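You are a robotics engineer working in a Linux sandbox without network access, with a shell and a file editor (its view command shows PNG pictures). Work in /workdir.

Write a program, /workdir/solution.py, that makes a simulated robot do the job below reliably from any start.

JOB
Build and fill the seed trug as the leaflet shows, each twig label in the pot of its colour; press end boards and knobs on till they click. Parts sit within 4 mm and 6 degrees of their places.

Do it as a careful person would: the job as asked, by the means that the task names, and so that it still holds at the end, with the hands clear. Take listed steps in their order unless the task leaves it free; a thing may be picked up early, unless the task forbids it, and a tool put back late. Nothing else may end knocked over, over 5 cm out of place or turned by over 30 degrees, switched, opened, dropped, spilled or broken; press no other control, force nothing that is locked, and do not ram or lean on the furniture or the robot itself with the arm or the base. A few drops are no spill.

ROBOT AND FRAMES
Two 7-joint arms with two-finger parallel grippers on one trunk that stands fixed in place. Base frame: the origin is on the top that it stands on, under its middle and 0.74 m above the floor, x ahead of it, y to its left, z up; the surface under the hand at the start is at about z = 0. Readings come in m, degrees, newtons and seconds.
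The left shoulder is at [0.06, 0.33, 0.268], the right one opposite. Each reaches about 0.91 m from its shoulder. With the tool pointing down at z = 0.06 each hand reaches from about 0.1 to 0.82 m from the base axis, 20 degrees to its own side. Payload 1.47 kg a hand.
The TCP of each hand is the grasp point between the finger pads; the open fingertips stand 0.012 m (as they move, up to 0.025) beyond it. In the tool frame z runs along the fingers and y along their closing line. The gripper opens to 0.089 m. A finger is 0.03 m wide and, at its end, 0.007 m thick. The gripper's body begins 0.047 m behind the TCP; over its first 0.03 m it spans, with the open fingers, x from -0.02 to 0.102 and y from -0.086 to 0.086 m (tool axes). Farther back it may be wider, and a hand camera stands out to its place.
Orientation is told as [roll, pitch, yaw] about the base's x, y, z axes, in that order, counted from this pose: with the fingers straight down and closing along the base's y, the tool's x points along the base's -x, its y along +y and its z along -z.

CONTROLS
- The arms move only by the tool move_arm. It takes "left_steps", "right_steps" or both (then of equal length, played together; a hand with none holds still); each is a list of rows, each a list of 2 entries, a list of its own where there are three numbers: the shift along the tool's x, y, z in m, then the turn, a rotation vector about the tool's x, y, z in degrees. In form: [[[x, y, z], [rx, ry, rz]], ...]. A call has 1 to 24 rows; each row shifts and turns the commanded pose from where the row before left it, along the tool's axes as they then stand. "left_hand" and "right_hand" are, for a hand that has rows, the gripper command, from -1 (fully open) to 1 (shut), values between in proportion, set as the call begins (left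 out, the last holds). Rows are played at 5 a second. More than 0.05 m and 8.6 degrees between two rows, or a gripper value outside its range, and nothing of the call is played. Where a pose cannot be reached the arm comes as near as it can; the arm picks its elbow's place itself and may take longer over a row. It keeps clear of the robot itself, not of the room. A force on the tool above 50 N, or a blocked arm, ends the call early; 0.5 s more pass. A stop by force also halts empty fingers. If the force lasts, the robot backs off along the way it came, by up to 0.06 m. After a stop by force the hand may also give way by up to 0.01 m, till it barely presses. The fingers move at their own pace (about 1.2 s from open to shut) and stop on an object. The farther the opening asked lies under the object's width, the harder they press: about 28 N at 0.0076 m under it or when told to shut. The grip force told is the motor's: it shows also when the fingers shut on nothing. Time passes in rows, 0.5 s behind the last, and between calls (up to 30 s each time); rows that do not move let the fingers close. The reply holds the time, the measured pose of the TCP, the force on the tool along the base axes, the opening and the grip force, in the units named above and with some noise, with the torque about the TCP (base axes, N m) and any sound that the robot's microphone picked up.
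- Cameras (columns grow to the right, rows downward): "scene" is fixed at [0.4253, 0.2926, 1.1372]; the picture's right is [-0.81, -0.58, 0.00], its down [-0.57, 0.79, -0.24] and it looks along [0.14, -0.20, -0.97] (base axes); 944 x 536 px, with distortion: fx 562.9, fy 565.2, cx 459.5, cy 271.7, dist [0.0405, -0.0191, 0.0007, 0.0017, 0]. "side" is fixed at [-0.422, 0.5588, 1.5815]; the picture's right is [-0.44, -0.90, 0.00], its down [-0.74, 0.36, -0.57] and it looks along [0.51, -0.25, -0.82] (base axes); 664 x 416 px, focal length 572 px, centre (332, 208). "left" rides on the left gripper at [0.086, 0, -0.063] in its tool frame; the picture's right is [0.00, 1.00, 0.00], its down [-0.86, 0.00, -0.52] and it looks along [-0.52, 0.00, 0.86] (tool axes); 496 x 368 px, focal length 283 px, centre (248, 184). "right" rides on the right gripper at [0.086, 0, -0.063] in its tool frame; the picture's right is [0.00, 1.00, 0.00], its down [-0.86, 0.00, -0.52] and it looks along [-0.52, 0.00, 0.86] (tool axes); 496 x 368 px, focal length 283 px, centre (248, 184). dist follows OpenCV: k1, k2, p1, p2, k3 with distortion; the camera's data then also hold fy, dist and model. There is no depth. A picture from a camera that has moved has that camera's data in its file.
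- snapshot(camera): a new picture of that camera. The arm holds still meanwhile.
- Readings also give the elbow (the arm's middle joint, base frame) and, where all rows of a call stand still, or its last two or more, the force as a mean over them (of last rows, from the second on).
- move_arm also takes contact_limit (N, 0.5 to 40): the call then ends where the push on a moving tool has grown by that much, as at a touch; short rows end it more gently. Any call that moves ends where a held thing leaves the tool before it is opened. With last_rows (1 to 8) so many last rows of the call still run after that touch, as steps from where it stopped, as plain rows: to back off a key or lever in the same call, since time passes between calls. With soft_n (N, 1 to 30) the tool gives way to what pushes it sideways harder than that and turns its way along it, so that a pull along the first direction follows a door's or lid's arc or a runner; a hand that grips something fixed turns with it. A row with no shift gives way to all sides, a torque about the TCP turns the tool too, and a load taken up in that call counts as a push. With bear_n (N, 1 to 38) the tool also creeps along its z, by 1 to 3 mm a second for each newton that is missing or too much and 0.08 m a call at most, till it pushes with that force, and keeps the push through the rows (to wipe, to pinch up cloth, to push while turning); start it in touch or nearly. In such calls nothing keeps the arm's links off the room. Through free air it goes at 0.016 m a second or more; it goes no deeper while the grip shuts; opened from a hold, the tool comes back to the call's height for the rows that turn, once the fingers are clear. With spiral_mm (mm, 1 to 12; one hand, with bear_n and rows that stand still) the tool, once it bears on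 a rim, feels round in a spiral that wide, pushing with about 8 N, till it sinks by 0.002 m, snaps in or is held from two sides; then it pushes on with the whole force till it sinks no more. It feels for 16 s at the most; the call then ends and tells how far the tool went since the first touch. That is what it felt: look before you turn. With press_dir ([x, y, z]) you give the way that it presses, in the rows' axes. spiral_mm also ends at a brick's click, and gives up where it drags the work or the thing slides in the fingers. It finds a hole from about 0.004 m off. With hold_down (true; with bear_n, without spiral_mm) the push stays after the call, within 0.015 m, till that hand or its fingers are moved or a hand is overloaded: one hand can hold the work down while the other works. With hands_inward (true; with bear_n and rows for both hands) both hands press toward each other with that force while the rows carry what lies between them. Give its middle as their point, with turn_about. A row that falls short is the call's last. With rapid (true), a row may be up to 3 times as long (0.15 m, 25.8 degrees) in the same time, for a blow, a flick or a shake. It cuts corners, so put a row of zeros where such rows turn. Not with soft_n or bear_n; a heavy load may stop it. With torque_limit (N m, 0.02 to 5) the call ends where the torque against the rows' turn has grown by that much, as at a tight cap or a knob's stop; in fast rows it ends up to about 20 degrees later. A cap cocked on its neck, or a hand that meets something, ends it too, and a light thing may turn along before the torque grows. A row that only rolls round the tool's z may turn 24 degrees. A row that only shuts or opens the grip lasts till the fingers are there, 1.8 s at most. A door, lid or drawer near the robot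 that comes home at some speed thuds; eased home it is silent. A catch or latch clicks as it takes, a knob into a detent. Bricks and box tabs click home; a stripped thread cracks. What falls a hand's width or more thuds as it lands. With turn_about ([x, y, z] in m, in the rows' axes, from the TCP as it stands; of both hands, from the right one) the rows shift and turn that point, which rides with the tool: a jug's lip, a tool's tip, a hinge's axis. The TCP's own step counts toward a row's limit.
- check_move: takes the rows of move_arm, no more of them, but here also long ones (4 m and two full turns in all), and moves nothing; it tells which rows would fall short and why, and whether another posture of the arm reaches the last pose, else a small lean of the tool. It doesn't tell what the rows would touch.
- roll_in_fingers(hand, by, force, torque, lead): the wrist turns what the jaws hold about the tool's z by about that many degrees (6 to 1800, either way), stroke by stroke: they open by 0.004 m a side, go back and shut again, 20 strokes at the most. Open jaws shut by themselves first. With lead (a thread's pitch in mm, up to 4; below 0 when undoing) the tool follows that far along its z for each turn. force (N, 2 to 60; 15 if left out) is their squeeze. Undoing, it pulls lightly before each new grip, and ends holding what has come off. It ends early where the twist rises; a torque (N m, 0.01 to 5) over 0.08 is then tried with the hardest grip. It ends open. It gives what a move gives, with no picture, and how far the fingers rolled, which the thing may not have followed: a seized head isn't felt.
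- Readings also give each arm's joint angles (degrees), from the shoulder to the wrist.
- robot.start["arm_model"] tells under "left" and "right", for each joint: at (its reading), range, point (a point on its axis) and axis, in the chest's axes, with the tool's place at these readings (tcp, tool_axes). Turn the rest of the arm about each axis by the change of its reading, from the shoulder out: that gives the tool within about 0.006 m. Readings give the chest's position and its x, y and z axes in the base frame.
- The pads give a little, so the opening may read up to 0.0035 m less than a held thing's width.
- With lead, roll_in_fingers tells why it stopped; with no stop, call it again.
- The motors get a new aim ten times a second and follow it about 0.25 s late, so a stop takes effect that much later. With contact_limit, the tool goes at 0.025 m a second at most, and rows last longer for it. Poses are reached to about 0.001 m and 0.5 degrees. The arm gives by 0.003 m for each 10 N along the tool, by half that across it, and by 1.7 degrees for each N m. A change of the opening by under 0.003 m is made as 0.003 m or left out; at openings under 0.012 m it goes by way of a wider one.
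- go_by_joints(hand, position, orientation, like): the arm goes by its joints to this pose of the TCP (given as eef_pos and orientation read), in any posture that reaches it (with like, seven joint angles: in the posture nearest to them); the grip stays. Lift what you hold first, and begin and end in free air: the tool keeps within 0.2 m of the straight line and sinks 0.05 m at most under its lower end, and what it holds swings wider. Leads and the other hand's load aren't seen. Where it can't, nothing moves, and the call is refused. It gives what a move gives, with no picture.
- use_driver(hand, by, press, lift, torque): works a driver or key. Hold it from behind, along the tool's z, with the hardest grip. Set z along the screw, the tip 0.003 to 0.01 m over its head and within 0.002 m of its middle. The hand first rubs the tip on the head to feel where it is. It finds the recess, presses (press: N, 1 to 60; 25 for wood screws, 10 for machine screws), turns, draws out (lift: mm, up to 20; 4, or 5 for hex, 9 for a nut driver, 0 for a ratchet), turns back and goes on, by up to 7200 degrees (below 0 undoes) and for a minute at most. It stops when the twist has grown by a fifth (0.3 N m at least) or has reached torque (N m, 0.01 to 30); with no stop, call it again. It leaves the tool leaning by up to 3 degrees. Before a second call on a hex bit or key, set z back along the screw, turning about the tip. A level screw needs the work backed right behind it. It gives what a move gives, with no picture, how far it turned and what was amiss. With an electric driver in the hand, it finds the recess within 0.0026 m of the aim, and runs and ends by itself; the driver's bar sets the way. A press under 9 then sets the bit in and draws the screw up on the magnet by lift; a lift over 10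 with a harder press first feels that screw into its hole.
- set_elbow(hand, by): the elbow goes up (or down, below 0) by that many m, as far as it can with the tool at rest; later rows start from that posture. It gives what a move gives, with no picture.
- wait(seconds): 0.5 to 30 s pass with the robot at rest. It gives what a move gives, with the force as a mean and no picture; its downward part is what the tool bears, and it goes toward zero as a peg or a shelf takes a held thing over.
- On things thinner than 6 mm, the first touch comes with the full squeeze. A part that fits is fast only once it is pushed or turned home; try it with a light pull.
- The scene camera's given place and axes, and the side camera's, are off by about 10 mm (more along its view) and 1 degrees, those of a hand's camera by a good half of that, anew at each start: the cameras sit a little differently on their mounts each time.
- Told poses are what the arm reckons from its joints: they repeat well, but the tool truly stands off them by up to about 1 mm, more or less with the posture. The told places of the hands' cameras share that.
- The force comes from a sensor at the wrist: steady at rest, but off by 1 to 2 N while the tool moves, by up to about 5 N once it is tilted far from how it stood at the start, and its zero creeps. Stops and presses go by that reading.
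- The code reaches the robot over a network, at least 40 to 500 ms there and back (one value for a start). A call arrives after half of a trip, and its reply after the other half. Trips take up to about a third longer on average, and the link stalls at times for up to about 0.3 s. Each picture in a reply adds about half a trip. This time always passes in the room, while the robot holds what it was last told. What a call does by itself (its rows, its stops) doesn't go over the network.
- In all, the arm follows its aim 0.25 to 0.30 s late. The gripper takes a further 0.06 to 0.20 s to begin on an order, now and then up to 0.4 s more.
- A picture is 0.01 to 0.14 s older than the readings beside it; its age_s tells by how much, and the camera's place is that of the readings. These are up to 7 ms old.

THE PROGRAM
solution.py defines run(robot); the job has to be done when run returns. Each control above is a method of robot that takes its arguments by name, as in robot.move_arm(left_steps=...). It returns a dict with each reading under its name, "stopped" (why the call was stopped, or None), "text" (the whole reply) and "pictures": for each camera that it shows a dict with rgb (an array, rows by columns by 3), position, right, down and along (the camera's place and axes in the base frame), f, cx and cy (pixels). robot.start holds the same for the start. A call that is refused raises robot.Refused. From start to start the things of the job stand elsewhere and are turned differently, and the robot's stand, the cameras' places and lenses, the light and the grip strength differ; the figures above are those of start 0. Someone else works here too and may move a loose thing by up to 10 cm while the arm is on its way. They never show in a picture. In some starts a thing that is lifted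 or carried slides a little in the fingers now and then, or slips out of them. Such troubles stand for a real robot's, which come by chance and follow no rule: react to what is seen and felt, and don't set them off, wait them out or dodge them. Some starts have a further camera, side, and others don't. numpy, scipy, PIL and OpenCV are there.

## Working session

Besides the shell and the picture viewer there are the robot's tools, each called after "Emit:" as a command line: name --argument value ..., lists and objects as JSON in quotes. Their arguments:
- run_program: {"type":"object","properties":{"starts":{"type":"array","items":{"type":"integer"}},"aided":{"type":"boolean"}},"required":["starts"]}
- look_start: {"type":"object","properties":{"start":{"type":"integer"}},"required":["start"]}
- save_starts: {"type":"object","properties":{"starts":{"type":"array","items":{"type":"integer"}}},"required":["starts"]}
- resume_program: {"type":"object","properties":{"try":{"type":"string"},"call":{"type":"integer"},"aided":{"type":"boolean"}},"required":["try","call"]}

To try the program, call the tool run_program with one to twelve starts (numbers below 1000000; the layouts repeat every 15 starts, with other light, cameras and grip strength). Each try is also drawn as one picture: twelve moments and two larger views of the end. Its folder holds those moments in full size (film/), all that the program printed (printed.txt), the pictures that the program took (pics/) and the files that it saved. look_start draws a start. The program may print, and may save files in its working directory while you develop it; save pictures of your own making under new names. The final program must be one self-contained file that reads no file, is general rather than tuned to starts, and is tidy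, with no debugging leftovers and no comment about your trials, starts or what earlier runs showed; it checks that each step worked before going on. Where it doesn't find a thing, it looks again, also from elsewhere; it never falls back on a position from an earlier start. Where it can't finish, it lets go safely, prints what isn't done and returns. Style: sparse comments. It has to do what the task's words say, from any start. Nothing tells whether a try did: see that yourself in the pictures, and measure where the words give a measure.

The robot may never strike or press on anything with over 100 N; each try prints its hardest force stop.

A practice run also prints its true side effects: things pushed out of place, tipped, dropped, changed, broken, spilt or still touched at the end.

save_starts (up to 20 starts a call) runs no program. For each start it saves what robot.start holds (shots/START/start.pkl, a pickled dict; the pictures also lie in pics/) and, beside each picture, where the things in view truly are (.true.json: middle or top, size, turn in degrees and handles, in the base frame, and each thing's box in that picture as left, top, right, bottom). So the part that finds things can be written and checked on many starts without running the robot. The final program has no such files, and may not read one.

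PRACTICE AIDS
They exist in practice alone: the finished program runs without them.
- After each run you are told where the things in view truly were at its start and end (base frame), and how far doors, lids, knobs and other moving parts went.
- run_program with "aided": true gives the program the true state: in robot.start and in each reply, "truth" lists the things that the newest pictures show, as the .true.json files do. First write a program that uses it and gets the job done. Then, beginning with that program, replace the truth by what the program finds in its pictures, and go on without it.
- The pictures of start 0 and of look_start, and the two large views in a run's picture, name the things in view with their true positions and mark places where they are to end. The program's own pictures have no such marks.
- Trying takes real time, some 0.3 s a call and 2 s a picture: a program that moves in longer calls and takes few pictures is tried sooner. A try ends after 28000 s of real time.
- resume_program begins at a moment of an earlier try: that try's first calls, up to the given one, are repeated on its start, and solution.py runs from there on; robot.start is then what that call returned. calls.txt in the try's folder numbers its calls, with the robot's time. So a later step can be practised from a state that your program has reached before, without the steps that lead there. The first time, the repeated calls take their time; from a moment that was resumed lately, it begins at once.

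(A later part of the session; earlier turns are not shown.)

```bash
cd /workdir && cat src/40_sight.py
```

```text
# ---------------------------------------------------------------- seeing

TABLE = ((-0.14, 1.1), (-0.46, 0.46))
TABLE_TOP = block(0, 20, -380, 380, -1, 0).at([shift(x) for x in np.arange(-0.04, 0.96, 0.02)])
LOOKALIKES = {"wood": ("dark",), "any": SURFACES, "red": ("ruddy",), "ruddy": ("red",), "green": ("sage",),
              "sage": ("green",), "white": ("pale",), "pale": ("white",), "soil": ("dark",)}
RESTING = np.array([0.02, 0.02, 0.0002, 0.001, 0.001, 0.2])
NUDGED = np.array([0.003, 0.003, 0.0002, 0.001, 0.001, 0.03])
MOUNTING = np.array([0.008, 0.008, 0.012, 0.017, 0.017, 0.017])
POSTURE = np.array([0.0006, 0.0006, 0.0006, 0.0015, 0.0015, 0.0015])
SETTLED = np.array([0.003, 0.003, 0.003, 0.06, 0.06, 0.06])
GRIPPED = np.array([0.004, 0.0005, 0.004, 0.004, 0.06, 0.004])


def ramp(values, zero, one):
    return np.clip((values - zero) / (one - zero), 0, 1)


def blurred(image, size):
    return cv2.blur(image.astype(np.float32), (size, size))


def grid(xs, ys, step):
    x, y = np.meshgrid(np.arange(*xs, step), np.arange(*ys, step))
    return np.stack([x.ravel(), y.ravel(), np.zeros(x.size)], 1)


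class Camera:
    """What is learned about a camera: how it sits on its mount, and how it shows the table's blue."""

    def __init__(self):
        self.pose = np.eye(4)
        self.table = None


class View:
    """One picture, with the robot's body as it stood then."""

    def __init__(self, picture, camera, body):
        self.camera, self.body, self.nudge = camera, body, np.eye(4)
        self.told = shift(*picture["position"])
        axes = np.transpose([picture["right"], picture["down"], picture["along"]])
        self.told[:3, :3] = Rotation.from_matrix(axes).as_matrix()
        self.lens = np.array([[picture["f"], 0, picture["cx"] - 0.5],
                              [0, picture.get("fy", picture["f"]), picture["cy"] - 0.5], [0, 0, 1]])
        rgb = np.asarray(picture["rgb"], np.float32)
        self.size = np.array(rgb.shape[1::-1])
        if "dist" in picture:
            maps = cv2.initUndistortRectifyMap(self.lens, np.array(picture["dist"], float), None, self.lens,
                                               tuple(self.size), cv2.CV_32FC1)
            rgb = cv2.remap(rgb, *maps, cv2.INTER_CUBIC, borderMode=cv2.BORDER_REPLICATE).clip(0, 255)
        self.rgb = rgb
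        logs = np.log(cv2.GaussianBlur(rgb, (0, 0), 0.8) + 2)
        if camera.table is None:
            spots = grid((0.15, 0.85), (-0.3, 0.3), 0.01)
            colours = self.read(logs, self.project(spots[self.frames(spots)]))
            blue = colours[:, 2] - colours[:, 0]
            camera.table = np.median(colours[blue > np.percentile(blue, 80) - 0.15], 0)
        self.logs = logs - camera.table
        self.surfaces = self.sort_surfaces()

    def sort_surfaces(self):
        r, g, b = self.logs.transpose(2, 0, 1)
        red, warm, light = r - g, r - b, (r + g + b) / 3
        timber = ramp(warm, 0.55, 0.7) * ramp(red, 0.1, 0.2) * ramp(red, 1.0, 0.8)
        other = ramp(np.hypot(red, b - g), 0.12, 0.25)
        other = np.maximum(other, ramp(light, -0.7, -1.0))
        pale = ramp(warm, 0.25, 0.38) * ramp(warm, 0.78, 0.65) * ramp(light, -1.0, -0.7) * ramp(red, 0.05, 0.14)
        ink = (cv2.dilate(light, np.ones((7, 7))) - light > 0.5) & (cv2.dilate(pale, np.ones((7, 7))) > 0.5)
        printed = ramp(blurred(ink, 25), 0.03, 0.1) * ramp(blurred(other < 0.25, 25), 0.3, 0.15)
        layers = [0 * r, other, other, timber, pale,
                  ramp(g - (r + b) / 2, 0.09, 0.15) * ramp(red, 0.2, 0.1),
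                  timber * ramp(light, 0.0, -0.2), ramp(red, 0.6, 0.8) * ramp(b - g, 0.25, 0.1),
                  ramp(warm, 0.15, 0.4) * ramp(light, -0.35, -0.65) * ramp(red, 0.95, 0.7) * ramp(red, -0.1, 0.1),
                  ramp(blurred(printed, 70), 0.5, 0.7)]
        for paint in PAINTS.values():
            likeness = (red + 1j * (b - g)) / complex(*paint)
            depth = ramp(abs(likeness), 0.45, 0.65) * ramp(abs(likeness), 2.0, 1.6)
            layers.append(depth * ramp(abs(np.angle(likeness)) * min(np.hypot(*paint) + 0.15, 1), 0.42, 0.25))
        return np.array([(255 * layer).astype(np.uint8) for layer in layers])

    @property
    def pose(self):
        return self.told @ self.camera.pose @ self.nudge

    @property
    def eye(self):
        return self.pose[:3, 3]

    def project(self, points):
        rays = apply(inverse(self.pose), points) @ self.lens.T
        return rays[..., :2] / np.maximum(rays[..., 2:], 1e-3)

    def frames(self, points, margin=4):
        pixels = self.project(points)
        ahead = apply(inverse(self.pose), points)[..., 2] > 0.02
        return ahead & ((pixels > margin) & (pixels < self.size - 1 - margin)).all(-1)

    @staticmethod
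    def read(image, pixels):
        x, y = np.rint(pixels).astype(int).T
        return image[y.clip(0, image.shape[0] - 1), x.clip(0, image.shape[1] - 1)]

    def free_of(self, boxes):
        """A mask of the pixels that these boxes do not cover."""
        mask = np.ones(self.size[::-1], np.uint8)
        corners = boxes.corners()
        ahead = apply(inverse(self.pose), corners)[..., 2] > 0.004
        for pixels, keep in zip(self.project(corners), ahead):
            if keep.sum() > 2:
                cv2.fillConvexPoly(mask, cv2.convexHull(pixels[keep].clip(-20000, 20000).astype(np.int32)), 0)
        mask[[0, -1]] = mask[:, [0, -1]] = 0
        return mask

    def outline(self, shape, poses, mask, samples):
        """For each pose, at how many samples the shape's colour ends on its outline, and out of how many."""
        edges = shape.edges[shape.edges["surface"] > 0][:samples]
        relative = (inverse(self.pose) @ poses).astype(np.float32)
        eyes = -(relative[:, None, :3, 3] @ relative[:, :3, :3])[:, 0]
        first, second = (eyes @ face.T > (face * edges["point"]).sum(1) for face in edges["faces"].transpose(1, 0, 2))
        pose, sample = np.nonzero(first != second)
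        cameras = (self.lens.astype(np.float32) @ relative[:, :3])[pose]
        shown, free = [], 1
        for offset in (-edges["depth"][:, None], np.maximum(edges["depth"][:, None], 0.005)):
            points = np.c_[edges["point"] + edges["out"] * offset, np.ones(len(edges))].astype(np.float32)
            rays = np.einsum("nij,nj->in", cameras, points[sample])
            x, y = (rays[:2] / np.maximum(rays[2], 1e-4) + 0.5).clip(0, self.size[:, None] - 1).astype(int)
            shown.append(self.surfaces[edges["surface"][sample], y, x] / 255)
            free = free * mask[y, x]
        found = np.bincount(pose, free * shown[0] * (1 - 0.8 * shown[1]), len(poses))
        return found, np.bincount(pose, 0.35 + 0.65 * free, len(poses))

    def find(self, shape, rest, covered, around=None, within=0.14):
        """Where the shape shows best, resting on the table as `rest` does, and how well."""
        mask = self.free_of(self.body + covered)
        step = 0.006 if shape.name == LEAFLET.name else 0.004
        spots = grid(*TABLE, step) if around is None else grid(*np.add.outer(around[:2], (-within, within)), step)
        heart = apply(rest, shape.heart)
        hearts = spots + heart * UP
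        pixels = self.project(hearts)
        standing = lean_of(rest) < 1
        shows = self.read(self.surfaces[shape.heart_surface if standing else SURFACES.index("any")], pixels) > 70
        spots = spots[self.frames(hearts) & shows & (self.read(mask, pixels) > 0)]
        centred = shift(-heart[0], -heart[1]) @ rest
        turn_step = np.degrees(1.7 * step / max(shape.radius, 0 if standing else 0.045))
        yaws = np.arange(0, (shape.repeat if standing else 360) or 1, turn_step)
        turned = np.array([turn("z", yaw) @ centred for yaw in yaws])
        if shape.name == LEAFLET.name and len(spots):
            turned = turned[turned[:, :3, :3] @ LEAFLET_FACE[:3, 2] @ unit(self.eye - np.median(spots, 0)) > 0.5]

        def spread(some, scale):
            turns = CHANCE.normal(size=(len(some), 1)) * np.radians(turn_step) * scale * 0.6 * (len(yaws) > 1)
            some[:, :3, :3] = Rotation.from_rotvec(turns * UP).as_matrix() @ some[:, :3, :3]
            some[:, :2, 3] += CHANCE.normal(size=(len(some), 2)) * step * scale * 0.6
            return some

        return best_pose({self: mask}, shape, turned, spots, spread)

    def misfits(self, surface, things):
        """For each pixel, how much it speaks against a part that is not among the things having this surface there."""
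        like = [SURFACES.index(name) for name in LOOKALIKES.get(SURFACES[surface], ())] + [surface]
        alike = [thing for thing in things if np.isin(thing.edges()["surface"], like).any()]
        on_table = 1 - self.free_of(TABLE_TOP)
        unknown, bare = (self.free_of(self.body + join(thing.boxes().grown(2 * MM) for thing in some)) & on_table
                         for some in (alike, things))
        shows = cv2.morphologyEx((self.surfaces[surface] > 128) & unknown, cv2.MORPH_OPEN, np.ones((3, 3)))
        return np.minimum(np.sqrt(cv2.distanceTransform(1 - shows, cv2.DIST_L2, 3) / 30), np.where(bare, 1.0, 0.4))

    def visible_edges(self, thing, others):
        """The thing's edge samples that show in this view, and which of them lie on its outline."""
        edges = placed(thing.edges(), thing.pose)
        sight = unit(self.eye - edges["point"])
        facing = np.einsum("nij,nj->ni", edges["faces"], sight) > 0
        outline = facing[:, 0] != facing[:, 1]
        keep = (outline | (facing[:, 0] & edges["sharp"])) & self.frames(edges["point"], 6)
        keep &= (abs((sight * edges["along"]).sum(1)) < 0.95) & (edges["surface"] != SURFACES.index("soil"))
        edges, outline, sight = edges[keep], outline[keep], sight[keep]
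        lifted = edges["point"] + 0.3 * MM * edges["out"] + MM * sight
        keep = ~(thing.solid() + others + self.body).hide(self.eye, lifted)
        return edges[keep], outline[keep]

    def tint(self, thing, others):
        """The colour of the thing's paint as (weight, red, blue), if it shows."""
        points = apply(thing.pose, PAINTED[thing.shape])
        points = points[self.frames(points)]
        points = points[~(others + self.body).hide(self.eye, points)]
        if len(points) < len(PAINTED[thing.shape]) / 3:
            return []
        r, g, b = self.read(self.logs, self.project(points)).T
        return [(len(points) / np.linalg.norm(points[0] - self.eye) ** 4, np.median(r - g), np.median(b - g))]

    def hollowness(self, pose, others):
        """How much darker than its rim the middle of a knob's underside shows; 0 if that cannot be seen."""
        rings = apply(pose, [[apply(turn("z", yaw), (r, 0, 0)) for yaw in range(0, 360, 30)] for r in (0.002, 0.007)])
        if (unit(self.eye - pose[:3, 3]) @ pose[:3, 2] > -0.4 or not self.frames(rings).all()
                or (others + self.body).hide(self.eye, rings[0]).any()):
            return 0.0
        middle, rim = (np.median(self.read(self.logs[..., 0], self.project(ring))) for ring in rings)
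        return rim - middle - 0.3

    def bare_table(self):
        """Spots on the table, and how far round each of them it shows bare."""
        spots = grid(*TABLE, 0.005)
        bare = (self.read(self.surfaces[SURFACES.index("any")], self.project(spots)) < 60) & self.frames(spots)
        bare = np.pad(bare.reshape(len(np.unique(spots[:, 1])), -1).astype(np.uint8), 1)
        return spots, 0.005 * cv2.distanceTransform(cv2.medianBlur(bare, 3), cv2.DIST_L2, 5)[1:-1, 1:-1].ravel()

    def match(self, edges, outline, reach):
        """Where the picture has an edge within reach of each sample: pixels, normals and weights."""
        pixels = self.project(edges["point"])
        along = unit(self.project(edges["point"] + MM * edges["along"]) - pixels)
        normals = along[:, ::-1] * [-1, 1]
        outward = self.project(edges["point"] + MM * edges["out"]) - pixels
        normals *= np.where((outward * normals).sum(1) < 0, -1, 1)[:, None]
        offsets = np.arange(-reach - 2, reach + 2.01, 0.5)
        line = pixels[:, None] + normals[:, None] * offsets[:, None]
        profile = np.mean([cv2.remap(self.rgb, (line + along[:, None] * k).astype(np.float32), None, cv2.INTER_CUBIC,
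                                     borderMode=cv2.BORDER_REPLICATE) for k in (-1, 0, 1)], 0)
        slope = np.linalg.norm(profile[:, 4:-2] - profile[:, 2:-4], axis=2)
        strength = slope[:, 1:-1] / (25 + profile[:, 4:-4].mean(2))
        peaks = (slope[:, 1:-1] >= slope[:, 2:]) & (slope[:, 1:-1] > slope[:, :-2])
        x, y = np.rint(line).clip(0, self.size - 1).astype(int).transpose(2, 0, 1)
        own = self.surfaces[edges["surface"][:, None], y, x] / 255
        fits = 0.15 + (own[:, :-8] - own[:, 8:]).clip(0) * outline[:, None]
        scores = np.sqrt(strength) * peaks * fits * np.exp(-(offsets[4:-4] / reach) ** 2)
        rows, best = np.arange(len(edges)), scores.argmax(1)
        a, b, c = (slope[rows, best + k] for k in range(3))
        found = offsets[4:-4][best] + (0.25 * (a - c) / (a - 2 * b + c - 1e-9)).clip(-0.5, 0.5)
        weights = ramp(strength[rows, best], 0.04, 0.25) * peaks[rows, best]
        return pixels + normals * found[:, None], normals, weights


def outline_scores(masks, shape, poses, samples):
    """How well the shape's outline shows at each pose, in the free parts of the views."""
    parts = np.array_split(poses, len(poses) * samples // 100000 + 1)
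    found, count = np.sum([np.hstack([view.outline(shape, part, mask, samples) for part in parts])
                           for view, mask in masks.items()], 0)
    return found / (count + 1)


def best_pose(masks, shape, turned, shifts, spread):
    """The pose, near one of the turned poses after one of the shifts, at which the outline shows best, and how well."""
    if not len(turned) or not len(shifts):
        return None, 0.0

    def scores(some, samples):
        return outline_scores(masks, shape, some, samples)

    def best(some, samples, keep):
        return some[np.argsort(-scores(some, samples))[:keep]]

    def moved(poses, by):
        poses[..., :3, 3] += by
        return poses

    total = (shape.edges["surface"] > 0).sum()
    samples = min(total, max(24, total // 12, 1500000 // len(turned) // len(shifts)))
    rough = np.array([scores(moved(np.tile(pose, (len(shifts), 1, 1)), shifts), samples) for pose in turned])
    i, j = np.unravel_index(np.argsort(-rough, None)[:4000], rough.shape)
    poses = best(moved(turned[i], shifts[j]), min(total, max(300, total // 3)), 60)
    for scale, keep in ((1.0, 20), (0.6, 8), (0.3, 1)):
        poses = best(np.concatenate([poses, spread(np.repeat(poses, 400 // len(poses), 0), scale)]), total, keep)
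    return poses[0], scores(poses, total)[0]


def tumbled_poses(views, shape, spot, things):
    """Different poses near the spot, turned any way, at which the shape shows best in the views."""
    points, surfaces = shape.skin()
    middle = (points.min(0) + points.max(0)) / 2
    points = points - middle
    sizes = np.sqrt((np.cross(points[:, None], np.eye(3)) ** 2).sum(2).mean(0))
    maps = {surface: [view.misfits(surface, things) for view in views] for surface in set(surfaces)}
    masks = {view: view.free_of(view.body) for view in views}
    flips = np.array([turn(axis, angle) for axis in "xyz" for angle in (90, 180, 270)])

    def misfit(surface, where):
        return np.mean([view.read(misfits, view.project(where)).T for view, misfits in zip(views, maps[surface])], 0)

    def best(poses, keep, spacing, sharp):
        world = points @ poses[:, :3, :3].transpose(0, 2, 1) + poses[:, None, :3, 3]
        lowest = world[..., 2].min(1)
        costs = sum(misfit(surface, world[:, surfaces == surface]).sum(1) for surface in maps) / len(points)
        costs += np.maximum(lowest, -50 * lowest) + 0.3 * np.linalg.norm(poses[:, :2, 3] - spot[:2], axis=1)
        if sharp:
            costs -= 0.6 * outline_scores(masks, shape, poses @ shift(*-middle), 200)
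        chosen, order = [], np.argsort(costs)
        while len(order) and len(chosen) < keep:
            chosen.append(order[0])
            order = order[abs(world[order, :12] - world[order[0], :12]).max((1, 2)) > spacing]
        return poses[chosen]

    def favourites(ranked, count):
        return ranked[(len(ranked) * CHANCE.random(count) ** 2).astype(int)]

    cloud = spot + CHANCE.uniform((-0.17, -0.17, 0), (0.17, 0.17, 0.12), (200000, 3))
    anchors = np.concatenate([CHANCE.choice(np.flatnonzero(surfaces == surface), 30000 // len(maps)) for surface in maps])
    poses = twist(np.c_[0 * points[anchors], Rotation.random(len(anchors), CHANCE).as_rotvec()])
    for surface in maps:
        own = surfaces[anchors] == surface
        poses[own, :3, 3] = favourites(cloud[np.argsort(misfit(surface, cloud))[:int(2e5 * sizes.max() ** 2)]], own.sum())
    poses[:, :3, 3] -= np.einsum("nij,nj->ni", poses[:, :3, :3], points[anchors])
    poses = best(poses, 200, 0.01, False)
    for k, step in enumerate(np.geomspace(0.02, 0.001, 14)):
        noise = CHANCE.normal(size=(3000, 6)) * np.r_[1, 1, 1, 1 / sizes] * step * CHANCE.random((3000, 1))
        varied = [favourites(poses, 3000) @ twist(noise), *poses[:20, None] @ flips]
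        poses = best(np.concatenate([poses, *varied]), 200 - 12 * k, 0.006, k > 3)
    return best(poses, 8, 0.009, True) @ shift(*-middle)


def solids(things, but=None):
    return join([thing.solid().grown(MM) for thing in things if thing is not but])


def leverage(frame, points, pulls):
    pulls = pulls @ frame[:3, :3]
    return np.c_[pulls, np.cross(apply(inverse(frame), points), pulls)]


def fit(views, slack, things, reaches=(4, 3, 2, 1.5), cameras=(), axes=None):
    """Moves each thing in `slack`, within its slack, till the edges of it and its load lie on those in the views.

    The listed cameras are set right on their mounts as well. The slack counts along the base's axes, or in the
    frames in `axes`. Returns the standard deviations that remain for each thing.
    """
    unknowns = [*slack, *cameras, *views]
    place = {unknown: slice(6 * k, 6 * k + 6) for k, unknown in enumerate(unknowns)}
    stiffness = np.concatenate([*slack.values(), *[MOUNTING] * len(cameras), *[POSTURE] * len(views)]) ** -2.0
    moved = np.concatenate([np.zeros(6 * len(slack)), *[untwist(camera.pose) for camera in cameras],
                            *[untwist(view.nudge) for view in views]])

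    def frame_of(thing):
        return (axes or {}).get(thing, shift(*apply(thing.pose, thing.shape.heart)))

    owners = {part: thing for thing in sorted(slack, key=lambda t: -len(t.with_load())) for part in thing.with_load()}
    for reach in reaches:
        matches = []
        for part, owner in owners.items():
            others = solids(things, part)
            for view in views:
                edges, outline = view.visible_edges(part, others)
                use = outline | (reach < 5)
                if use.sum() > 2:
                    found = view.match(edges[use], outline[use], reach)
                    matches.append((view, part, owner, apply(inverse(part.pose), edges["point"][use]), *found))
        for _ in range(4):
            normal, pull = np.diag(stiffness), -stiffness * moved
            for view, part, owner, local, pixels, normals, weights in matches:
                points = apply(part.pose, local)
                here, seen = view.project(points), apply(inverse(view.pose), points)
                misses = ((pixels - here) * normals).sum(1)
                pulls = np.c_[normals * view.lens[0, 0], -((here - view.lens[:2, 2]) * normals).sum(1)] / seen[:, 2:]
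                pulls = pulls @ view.pose[:3, :3].T
                rows = {owner: leverage(frame_of(owner), points, pulls), view: -leverage(view.pose, points, pulls)}
                if view.camera in cameras:
                    rows[view.camera] = rows[view]
                weights = weights / (1 + (misses / (0.3 * reach)) ** 2) ** 2 / 0.7 ** 2
                index = np.r_[tuple(place[unknown] for unknown in rows)]
                jacobian = np.hstack(list(rows.values()))
                normal[np.ix_(index, index)] += jacobian.T * weights @ jacobian
                pull[index] += jacobian.T @ (weights * misses)
            step = np.linalg.solve(normal, pull)
            moved += step
            poses = {part: frame_of(owner) @ twist(step[place[owner]]) @ inverse(frame_of(owner)) @ part.pose
                     for part, owner in owners.items()}
            for part, pose in poses.items():
                part.pose = pose
            for camera in cameras:
                camera.pose = camera.pose @ twist(step[place[camera]])
            for view in views:
                view.nudge = view.nudge @ twist(step[place[view]])
    deviations = np.sqrt(np.diag(np.linalg.inv(normal)))
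    return {thing: deviations[place[thing]] for thing in slack}


def support(views, parts, things):
    """The share of the parts' outlines that the views bear out, and the number of samples that this rests on."""
    hits = []
    for part, view in itertools.product(parts, views):
        edges, outline = view.visible_edges(part, solids(things, part))
        edges = edges[outline & (edges["surface"] > 0)]
        if len(edges):
            near = max(1.2, 1.1 * MM * view.lens[0, 0] / apart(view.pose, part.pose))
            pixels, normals, weights = view.match(edges, np.ones(len(edges), bool), np.ceil(2 * near))
            misses = abs(((pixels - view.project(edges["point"])) * normals).sum(1))
            x, y = np.rint(pixels - 2 * normals).clip(0, view.size - 1).astype(int).T
            hits.append((misses < near) & (weights > 0.15) & (view.surfaces[edges["surface"], y, x] > 60))
    hits = np.concatenate([[], *hits])
    return (hits.mean() if len(hits) else 0.0), len(hits)
```

```bash
cd /workdir && cat src/50_hand.py
```

```text
# ---------------------------------------------------------------- moving

STILL = [[0.0, 0.0, 0.0], [0.0, 0.0, 0.0]]
ROW_SHIFT, ROW_TURN = 0.04, 8.0
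SLIDING = np.array([1, 0, 1, 0, 1, 0])
LEVERS = np.array([1.0, 1.0, 0.7, 0.8, 0.4, 0.5, 0.25])


class Barred(Trouble):
    """An arm cannot get to where it was sent."""


def eased(rows):
    """Fractions along a stretch that would take this many rows at full speed, with a soft start and end."""
    steps = np.arange(int(np.ceil(rows + 1.2)))
    speed = np.minimum(1, (np.minimum(steps, steps[::-1]) + 0.6) / 1.8)
    return np.cumsum(speed) / speed.sum()


def straight(start, goal, step):
    way = untwist(inverse(start) @ goal)
    rows = max(apart(start, goal) / step, angle_between(start, goal) / ROW_TURN * ROW_SHIFT / 2 / step)
    return [start @ twist(way * part) for part in eased(rows)]


def gaps_at(boxes, poses, obstacles, most):
    """For each pose, the gap between the boxes there and the obstacles."""
    return boxes.at(poses).gaps(obstacles, most).reshape(-1, len(boxes)).min(1)


def room(boxes, poses, obstacles, most=0.05):
    """The same, with the table as a further obstacle."""
    return np.minimum(gaps_at(boxes, poses, obstacles, most), boxes.at(poses).bottom().reshape(-1, len(boxes)).min(1))


class Hand:
    """One arm with its gripper and camera."""

    def __init__(self, bench, name):
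        self.bench, self.name, self.camera = bench, name, Camera()
        self.arm = Arm(bench.state["arm_model"][name], bench.state["chest position"])
        self.held, self.grasp, self.grip, self.held_width = None, None, None, 0.0
        self.stand, self.failed = None, []
        side = np.sign(self.arm.shoulder[1])
        self.aloft = np.array([self.arm.sign * side * 66.0, -25, 0, 111, 0, 94, 0])
        self.parked = np.array([self.arm.sign * side * 66.0, -6, 0, 114, 0, 82, 0])

    def reading(self, key):
        return np.array(self.bench.state[f"{self.name}_{key}"], float)

    @property
    def other(self):
        return next(hand for hand in self.bench.hands if hand is not self)

    @property
    def pose(self):
        pose = shift(*self.reading("eef_pos"))
        pose[:3, :3] = Rotation.from_euler("xyz", self.reading("orientation"), degrees=True).as_matrix()
        return pose @ FINGERS_DOWN

    @property
    def joints(self):
        return self.reading("joint angles")

    @property
    def opening(self):
        return float(self.reading("grip_width"))

    def body(self, joints=None):
        pose = self.pose if joints is None else self.arm.tool(joints)
        links = self.arm.links(self.joints if joints is None else joints)
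        return join([*links, self.arm.column, hand_boxes(self.opening).at(pose)])

    def body_to_stay(self):
        """Its body where it stands if it holds something, else where it would wait."""
        return self.body(None if self.held else self.parked)

    def tool_boxes(self):
        boxes = hand_boxes(self.opening)
        if self.held:
            sunk = inverse(self.pose) @ raised(self.held.pose, -0.02)
            boxes += self.held.shape.boxes.at([self.grip, sunk])
        return boxes

    def take(self, thing, grasp):
        thing.rest_on(None)
        self.held, self.grasp, self.held_width = thing, grasp, self.opening
        self.grip = inverse(self.pose) @ thing.pose @ grasp.entry @ inverse(grasp.pose)
        self.square_grip()

    def grip_slack(self):
        """How far the held part may sit off its grip; the turn of a small one is too hard to see."""
        size = np.ptp(self.held.shape.edges["point"], axis=0).max()
        return GRIPPED * [1, 1, 1, 1, min(size / 0.06, 1) ** 2, 1] if self.grasp.firm else SETTLED

    def grasp_as_held(self):
        grasp = copy.copy(self.grasp)
        grasp.pose = inverse(self.grip)
        return grasp

    def square_grip(self):
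        """The flat pads leave a part only a slide along them and a turn about their closing line."""
        if self.grasp.firm:
            self.grip = twist(untwist(self.grip @ self.grasp.pose) * SLIDING) @ inverse(self.grasp.pose)
        self.held.move(self.pose @ self.grip)

    def oddness(self, poses):
        """How many samples of its outline have to speak for each of these poses of the held part, to be believed."""
        pads = self.pose @ shift(z=0.012)
        changes = poses @ inverse(self.pose @ self.grip) @ pads - pads
        aside, drop = np.linalg.norm(changes[:, :2, 3], axis=1), abs(changes[:, 2, 3])
        return 800 * aside + 150 * drop + 25 * np.linalg.norm(changes[:, :3, 0], axis=1)

    def likely_slides(self, views, samples):
        """The poses to which the held part may have slid in the fingers that fit the views best."""
        pads = self.pose @ shift(z=0.012)
        down = unit(-UP @ pads[:3, :3] * [1, 0, 1])
        moves = np.array([[*(down * drop + np.cross(down, [0, aside, 0])), 0, np.radians(angle), 0]
                          for drop in np.arange(-0.009, 0.042, 0.0015) for aside in (0, -0.003, 0.003, -0.007, 0.007)
                          for angle in (0, -3, 3, -6, 6, -10, 10, *range(-45, -10, 5), *range(15, 50, 5))])
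        poses = pads @ twist(moves) @ inverse(pads) @ self.pose @ self.grip
        masks = {view: view.free_of(view.body) for view in views}
        scores = samples * outline_scores(masks, self.held.whole(), poses, 400) - self.oddness(poses)
        chosen = []
        for k in np.argsort(-scores)[:200]:
            if all(abs((moves[k] - moves[other]) / GRIPPED).max() > 0.9 for other in chosen):
                chosen.append(k)
        return poses[chosen[:3]]

    def sight_load(self, views):
        """Measures in the views how the part sits in the fingers."""
        thing, things = self.held, self.bench.things

        def fitted(pose):
            thing.move(pose)
            fit(views, {thing: self.grip_slack()}, things, (6, 4, 2.5, 1.5), axes={thing: self.pose})
            return thing.pose, *support(views, [thing], things)

        self.square_grip()
        tries = [fitted(thing.pose)]
        samples = max(tries[0][2], 15)
        if tries[0][1] < 0.9:
            tries += [fitted(pose) for pose in self.likely_slides(views, samples)]
        poses, shares, _ = map(np.array, zip(*tries))
        thing.move(poses[np.argmax(samples * shares - self.oddness(poses))])
        self.grip = inverse(self.pose) @ thing.pose

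    def call(self, method, **arguments):
        try:
            self.bench.state = getattr(self.bench.robot, method)(**arguments)
        except self.bench.robot.Refused as refusal:
            raise Barred(f"the {self.name} arm refused a move: {refusal}") from None
        self.bench.clicks += "snap" in self.bench.state["text"]
        for hand in self.bench.hands:
            hand.mind_load(hand is self and "left the tool" in (self.bench.state["stopped"] or ""))
        return self.bench.state["stopped"]

    def mind_load(self, gone):
        if self.held:
            self.held.move(self.pose @ self.grip)
            if gone or self.opening < self.held_width - 0.004:
                thing, self.held = self.held, None
                self.bench.lose(thing)
                raise Trouble(f"the {thing} slipped out of the {self.name} hand")

    def play(self, rows, opening=None, **options):
        if opening is not None:
            options[f"{self.name}_hand"] = float(np.clip(1 - 2 * opening / FULL_OPENING, -1, 1))
        return self.call("move_arm", **{f"{self.name}_steps": rows}, **options)

    def rows_through(self, poses):
        steps = [untwist(inverse(a) @ b) for a, b in zip([self.pose, *poses], poses)]
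        return [[step[:3].tolist(), np.degrees(step[3:]).tolist()] for step in steps]

    def follow(self, poses, **options):
        """Leads the tool through the poses; returns why it stopped early, if it did."""
        for part in np.array_split(poses, -(-len(poses) // 22)):
            stopped = self.play(self.rows_through(part) + [STILL] * 2, **options)
            if stopped:
                return stopped
        return None

    def glide(self, goal, step=0.015, **options):
        return self.follow(straight(self.pose, goal, step), **options)

    def is_at(self, goal, within=0.003):
        return apart(self.pose, goal) < within and angle_between(self.pose, goal) < within * 600

    def arrive(self, goal, within=0.002):
        """Takes up what is left of the way to the goal."""
        for _ in range(2):
            if self.is_at(goal, within) or not self.is_at(goal, 0.025) or self.glide(goal, contact_limit=4):
                break
        if not self.is_at(goal):
            raise Barred(f"the {self.name} arm fell short")

    def bear(self, force, spiral=0, rows=()):
        """Presses straight down with this force, giving way sideways or else feeling round in a spiral."""
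        self.play([STILL] * (4 if rows else 8) + list(rows), bear_n=force, press_dir=(-UP @ self.pose[:3, :3]).tolist(),
                  **({"spiral_mm": spiral} if spiral else {"soft_n": 10 if rows else 1.5}))

    def set_opening(self, opening):
        if abs(opening - self.opening) > 0.002:
            self.play([STILL], opening)

    def arm_room(self, postures, obstacles, most=0.05):
        """The gap between the arm's links and the obstacles; the shoulder counts once the tall leaflet is found."""
        links = self.arm.links(postures)[0 if self.bench.all_of(LEAFLET) else 1:]
        return np.min([np.minimum(link.gaps(obstacles, most), link.bottom()).reshape(len(postures), -1).min(1)
                       for link in links], 0)

    def robot_room(self, postures, tool, other):
        """The gap between this arm with its tool and the rest of the robot, at each posture."""
        own = gaps_at(tool, self.arm.tool(postures), MAST + other + self.arm.column + self.arm.crown, 0.06)
        return np.minimum(own, self.arm_room(postures, MAST + other, 0.06) + 0.02)

    def lifted(self, near, free):
        """Free ways up from this posture, drawn aside where need be, and back along the tool."""
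        pose = self.arm.tool(near)[0]
        outward = unit((pose[:3, 3] - self.arm.shoulder) * [1, 1, 0])
        asides = [outward * pull for pull in (0, -0.03, -0.07, -0.12, -0.2, -0.3, 0.05, 0.12)]
        asides += [apply(turn("z", yaw), outward * 0.09) for yaw in (150, 210, 110, 250, 60, 300)]
        groups = [[shift(*(aside + UP * height)) @ pose for aside in asides] for height in (0.04, 0.09, 0.16, 0.24, 0.34)]
        groups += [[pose @ shift(z=-back)] for back in (0.08, 0.16) if lean_of(pose) < 165]
        ways = [[near]]
        for joints, fine in (self.arm.solve(group, near) for group in groups):
            further = (way + [posture] for posture in joints[fine & (abs(joints[:, 6] - near[6]) < 90)]
                       for way in (ways[0], ways[-1]) if free(way[-1], posture))
            ways.extend(itertools.islice(further, 1))
        return ways

    def between(self, start, goal):
        """Postures close together on the joints' direct way."""
        poses = self.arm.tool(np.linspace(start, goal, 7))
        pace = max(apart(a, b) + angle_between(a, b) / 400 for a, b in zip(poses, poses[1:]))
        return np.linspace(start, goal, 3 + int(6 * pace / 0.02))

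    def ways(self, start, goal, free):
        """Lists of postures to go by, from the most direct to ever wider detours."""
        yield [start, goal]
        ups, downs = self.lifted(start, free), self.lifted(goal, free)
        pairs = [(ups[i], downs[j]) for i, j in sorted(itertools.product(range(len(ups)), range(len(downs))), key=sum)]
        for up, down in pairs:
            yield up + down[::-1]
        for up, down in pairs:
            yield up + [np.r_[way[-1][0], self.aloft[1:6], way[-1][6]] for way in (up, down)] + down[::-1]

    def explore(self, start, goal, clear):
        """Grows a tree of random moves from either end till the two meet; returns the way, or None."""
        def grow(tree, toward):
            path = min(tree, key=lambda path: np.linalg.norm((path[-1] - toward) * LEVERS))
            postures = self.between(path[-1], toward)
            count = np.logical_and.accumulate(clear(postures)).sum()
            if count == len(postures) or count > 3:
                tree.append(path + [toward if count == len(postures) else postures[count * 2 // 3]])
                return tree[-1]
            return path

        trees = [[start]], [[goal]]
        for turn_of in range(400):
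            own, other = trees[turn_of % 2], trees[1 - turn_of % 2]
            toward = own[CHANCE.integers(len(own))][-1] + CHANCE.normal(size=7) * CHANCE.choice([3, 8, 20]) / LEVERS
            if CHANCE.random() < 0.3:
                toward[:6] = self.aloft[:6] + CHANCE.normal(size=6) * [50, 10, 0, 10, 20, 20]
            toward[2] *= 0.2
            path = grow(own, toward.clip(*self.arm.limits.T))
            back = grow(other, path[-1])
            if back[-1] is path[-1]:
                return (path + back[-2::-1])[::-1 if turn_of % 2 else 1]
        return None

    def route(self, goal, thorough):
        """Postures to go by on a free way to the goal posture, or None."""
        start = self.joints
        tool, obstacles, other = self.tool_boxes(), self.bench.obstacles(self.held), self.other.body()
        ends = self.arm.tool([start, goal])

        def gaps(postures):
            poses = self.arm.tool(postures)
            return np.array([room(tool, poses, Boxes(), 1.0), room(tool, poses, obstacles),
                             self.arm_room(postures, obstacles), self.robot_room(postures, tool, other)])

        at_ends, verdicts = gaps(np.array([start, goal])), {}

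        def clear(postures, berth):
            """The gaps asked for grow from what there is at either end."""
            poses = self.arm.tool(postures)
            away = (np.linalg.norm(poses[:, None, :3, 3] - ends[:, :3, 3], axis=2)
                    + 0.06 * np.linalg.norm(poses[:, None, :3, :3] - ends[:, :3, :3], axis=(2, 3)))
            grown = at_ends[:, None] - 0.004 + np.multiply.outer([0.3, 0.15, 0.07, 0.07], (away - 0.04).clip(0))
            return (gaps(postures) > np.minimum(grown.min(2), [[0.07], [berth], [berth], [min(berth, 0.025)]])).all(0)

        def free(a, b, berth):
            key = (frozenset((a.tobytes(), b.tobytes())), berth)
            if key not in verdicts:
                verdicts[key] = clear(self.between(a, b), berth).all()
            return verdicts[key]

        usual, least = self.bench.berth, self.bench.berth * 0.6
        for berth, tries in ((0.045, 20), (usual, None), (least, None if thorough else 0)):
            ways = self.ways(start, goal, functools.partial(free, berth=min(berth, usual)))
            for way in itertools.islice(ways, tries):
                legs = list(zip(way, way[1:]))
                if all(free(*leg, berth) for leg in (legs[-1], *legs[:-1])):
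                    return way[1:]
        path = self.explore(start, goal, functools.partial(clear, berth=least)) if thorough else None
        if not path:
            return None
        way = [0]
        while way[-1] < len(path) - 1:
            here = way[-1]
            further = (k for k in range(len(path) - 1, here + 1, -1) if free(path[here], path[k], least))
            way.append(next(further, here + 1))
        return [path[k] for k in way[1:]]

    def repose(self, joints):
        """Goes to a posture by the joints, which keeps the elbow up."""
        pose = self.arm.tool(joints)[0] @ inverse(FINGERS_DOWN)
        return self.call("go_by_joints", hand=self.name, position=pose[:3, 3].tolist(), like=joints.tolist(),
                         orientation=Rotation.from_matrix(pose[:3, :3]).as_euler("xyz", degrees=True).tolist())

    def swing(self, goal):
        """Takes the joints' direct way to a posture, in stretches that are nearly straight."""
        postures = self.between(self.joints, goal)
        poses = self.arm.tool(postures)
        points = poses[:, :3, 3]
        bulge = np.linalg.norm(np.cross(points - points[0], unit(points[-1] - points[0])), axis=1).max()
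        if bulge > 0.13 or points[:, 2].min() < points[[0, -1], 2].min() - 0.03:
            self.swing(postures.mean(0))
            self.swing(goal)
        elif abs(goal - self.joints).max() > 12 or not self.is_at(poses[-1]):
            try:
                stopped = self.repose(goal)
            except Barred:
                stopped = self.follow(poses[1:])
            if stopped:
                raise Trouble(f"the {self.name} arm was stopped on its way: {stopped}")

    def go(self, joints, make_room=True, thorough=True):
        """Goes to a posture by a free way; the other arm makes room if it has to."""
        self.withdraw()
        other = self.other
        movable = make_room and not other.held and not other.is_parked()
        blocked = movable and self.robot_room(joints[None], self.tool_boxes(), other.body())[0] < 0.02
        way = None if blocked else self.route(joints, thorough and not movable)
        if way is None and movable:
            try:
                other.go(other.parked, False)
            except Barred:
                self.go(self.parked, False)
                other.go(other.parked, False)
            way = self.route(joints, thorough)
        if way is None:
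            raise Barred(f"no free way for the {self.name} arm")
        for posture in way:
            self.swing(posture)

    def travel(self, joints, thorough=True):
        try:
            self.go(joints, thorough=thorough)
            self.arrive(self.arm.tool(joints)[0])
        except Trouble as trouble:
            if thorough or not isinstance(trouble, Barred):
                self.failed.append(joints)
            raise

    def dislike(self, joints):
        """A cost for postures like those that did not work out."""
        return sum(3.0 * ramp(abs(joints - failed).max(-1), span, 0) for failed in self.failed for span in (4, 6, 30))

    def approach(self, stand):
        self.travel(stand.joints_above)
        self.stand = stand

    def withdraw(self):
        """Rises straight out of the stand at which the hand has worked."""
        rise = (self.stand.above - self.pose)[:3, 3] @ self.stand.up if self.stand else 0.0
        if rise > 0.003 and self.glide(raised(self.pose, rise, self.stand.up), 0.01):
            raise Trouble(f"the {self.name} hand is caught")
        self.stand = None

    def is_parked(self):
        return self.is_at(self.arm.tool(self.parked)[0], 0.02)

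    def park(self):
        if not self.is_parked():
            self.go(self.parked)
```

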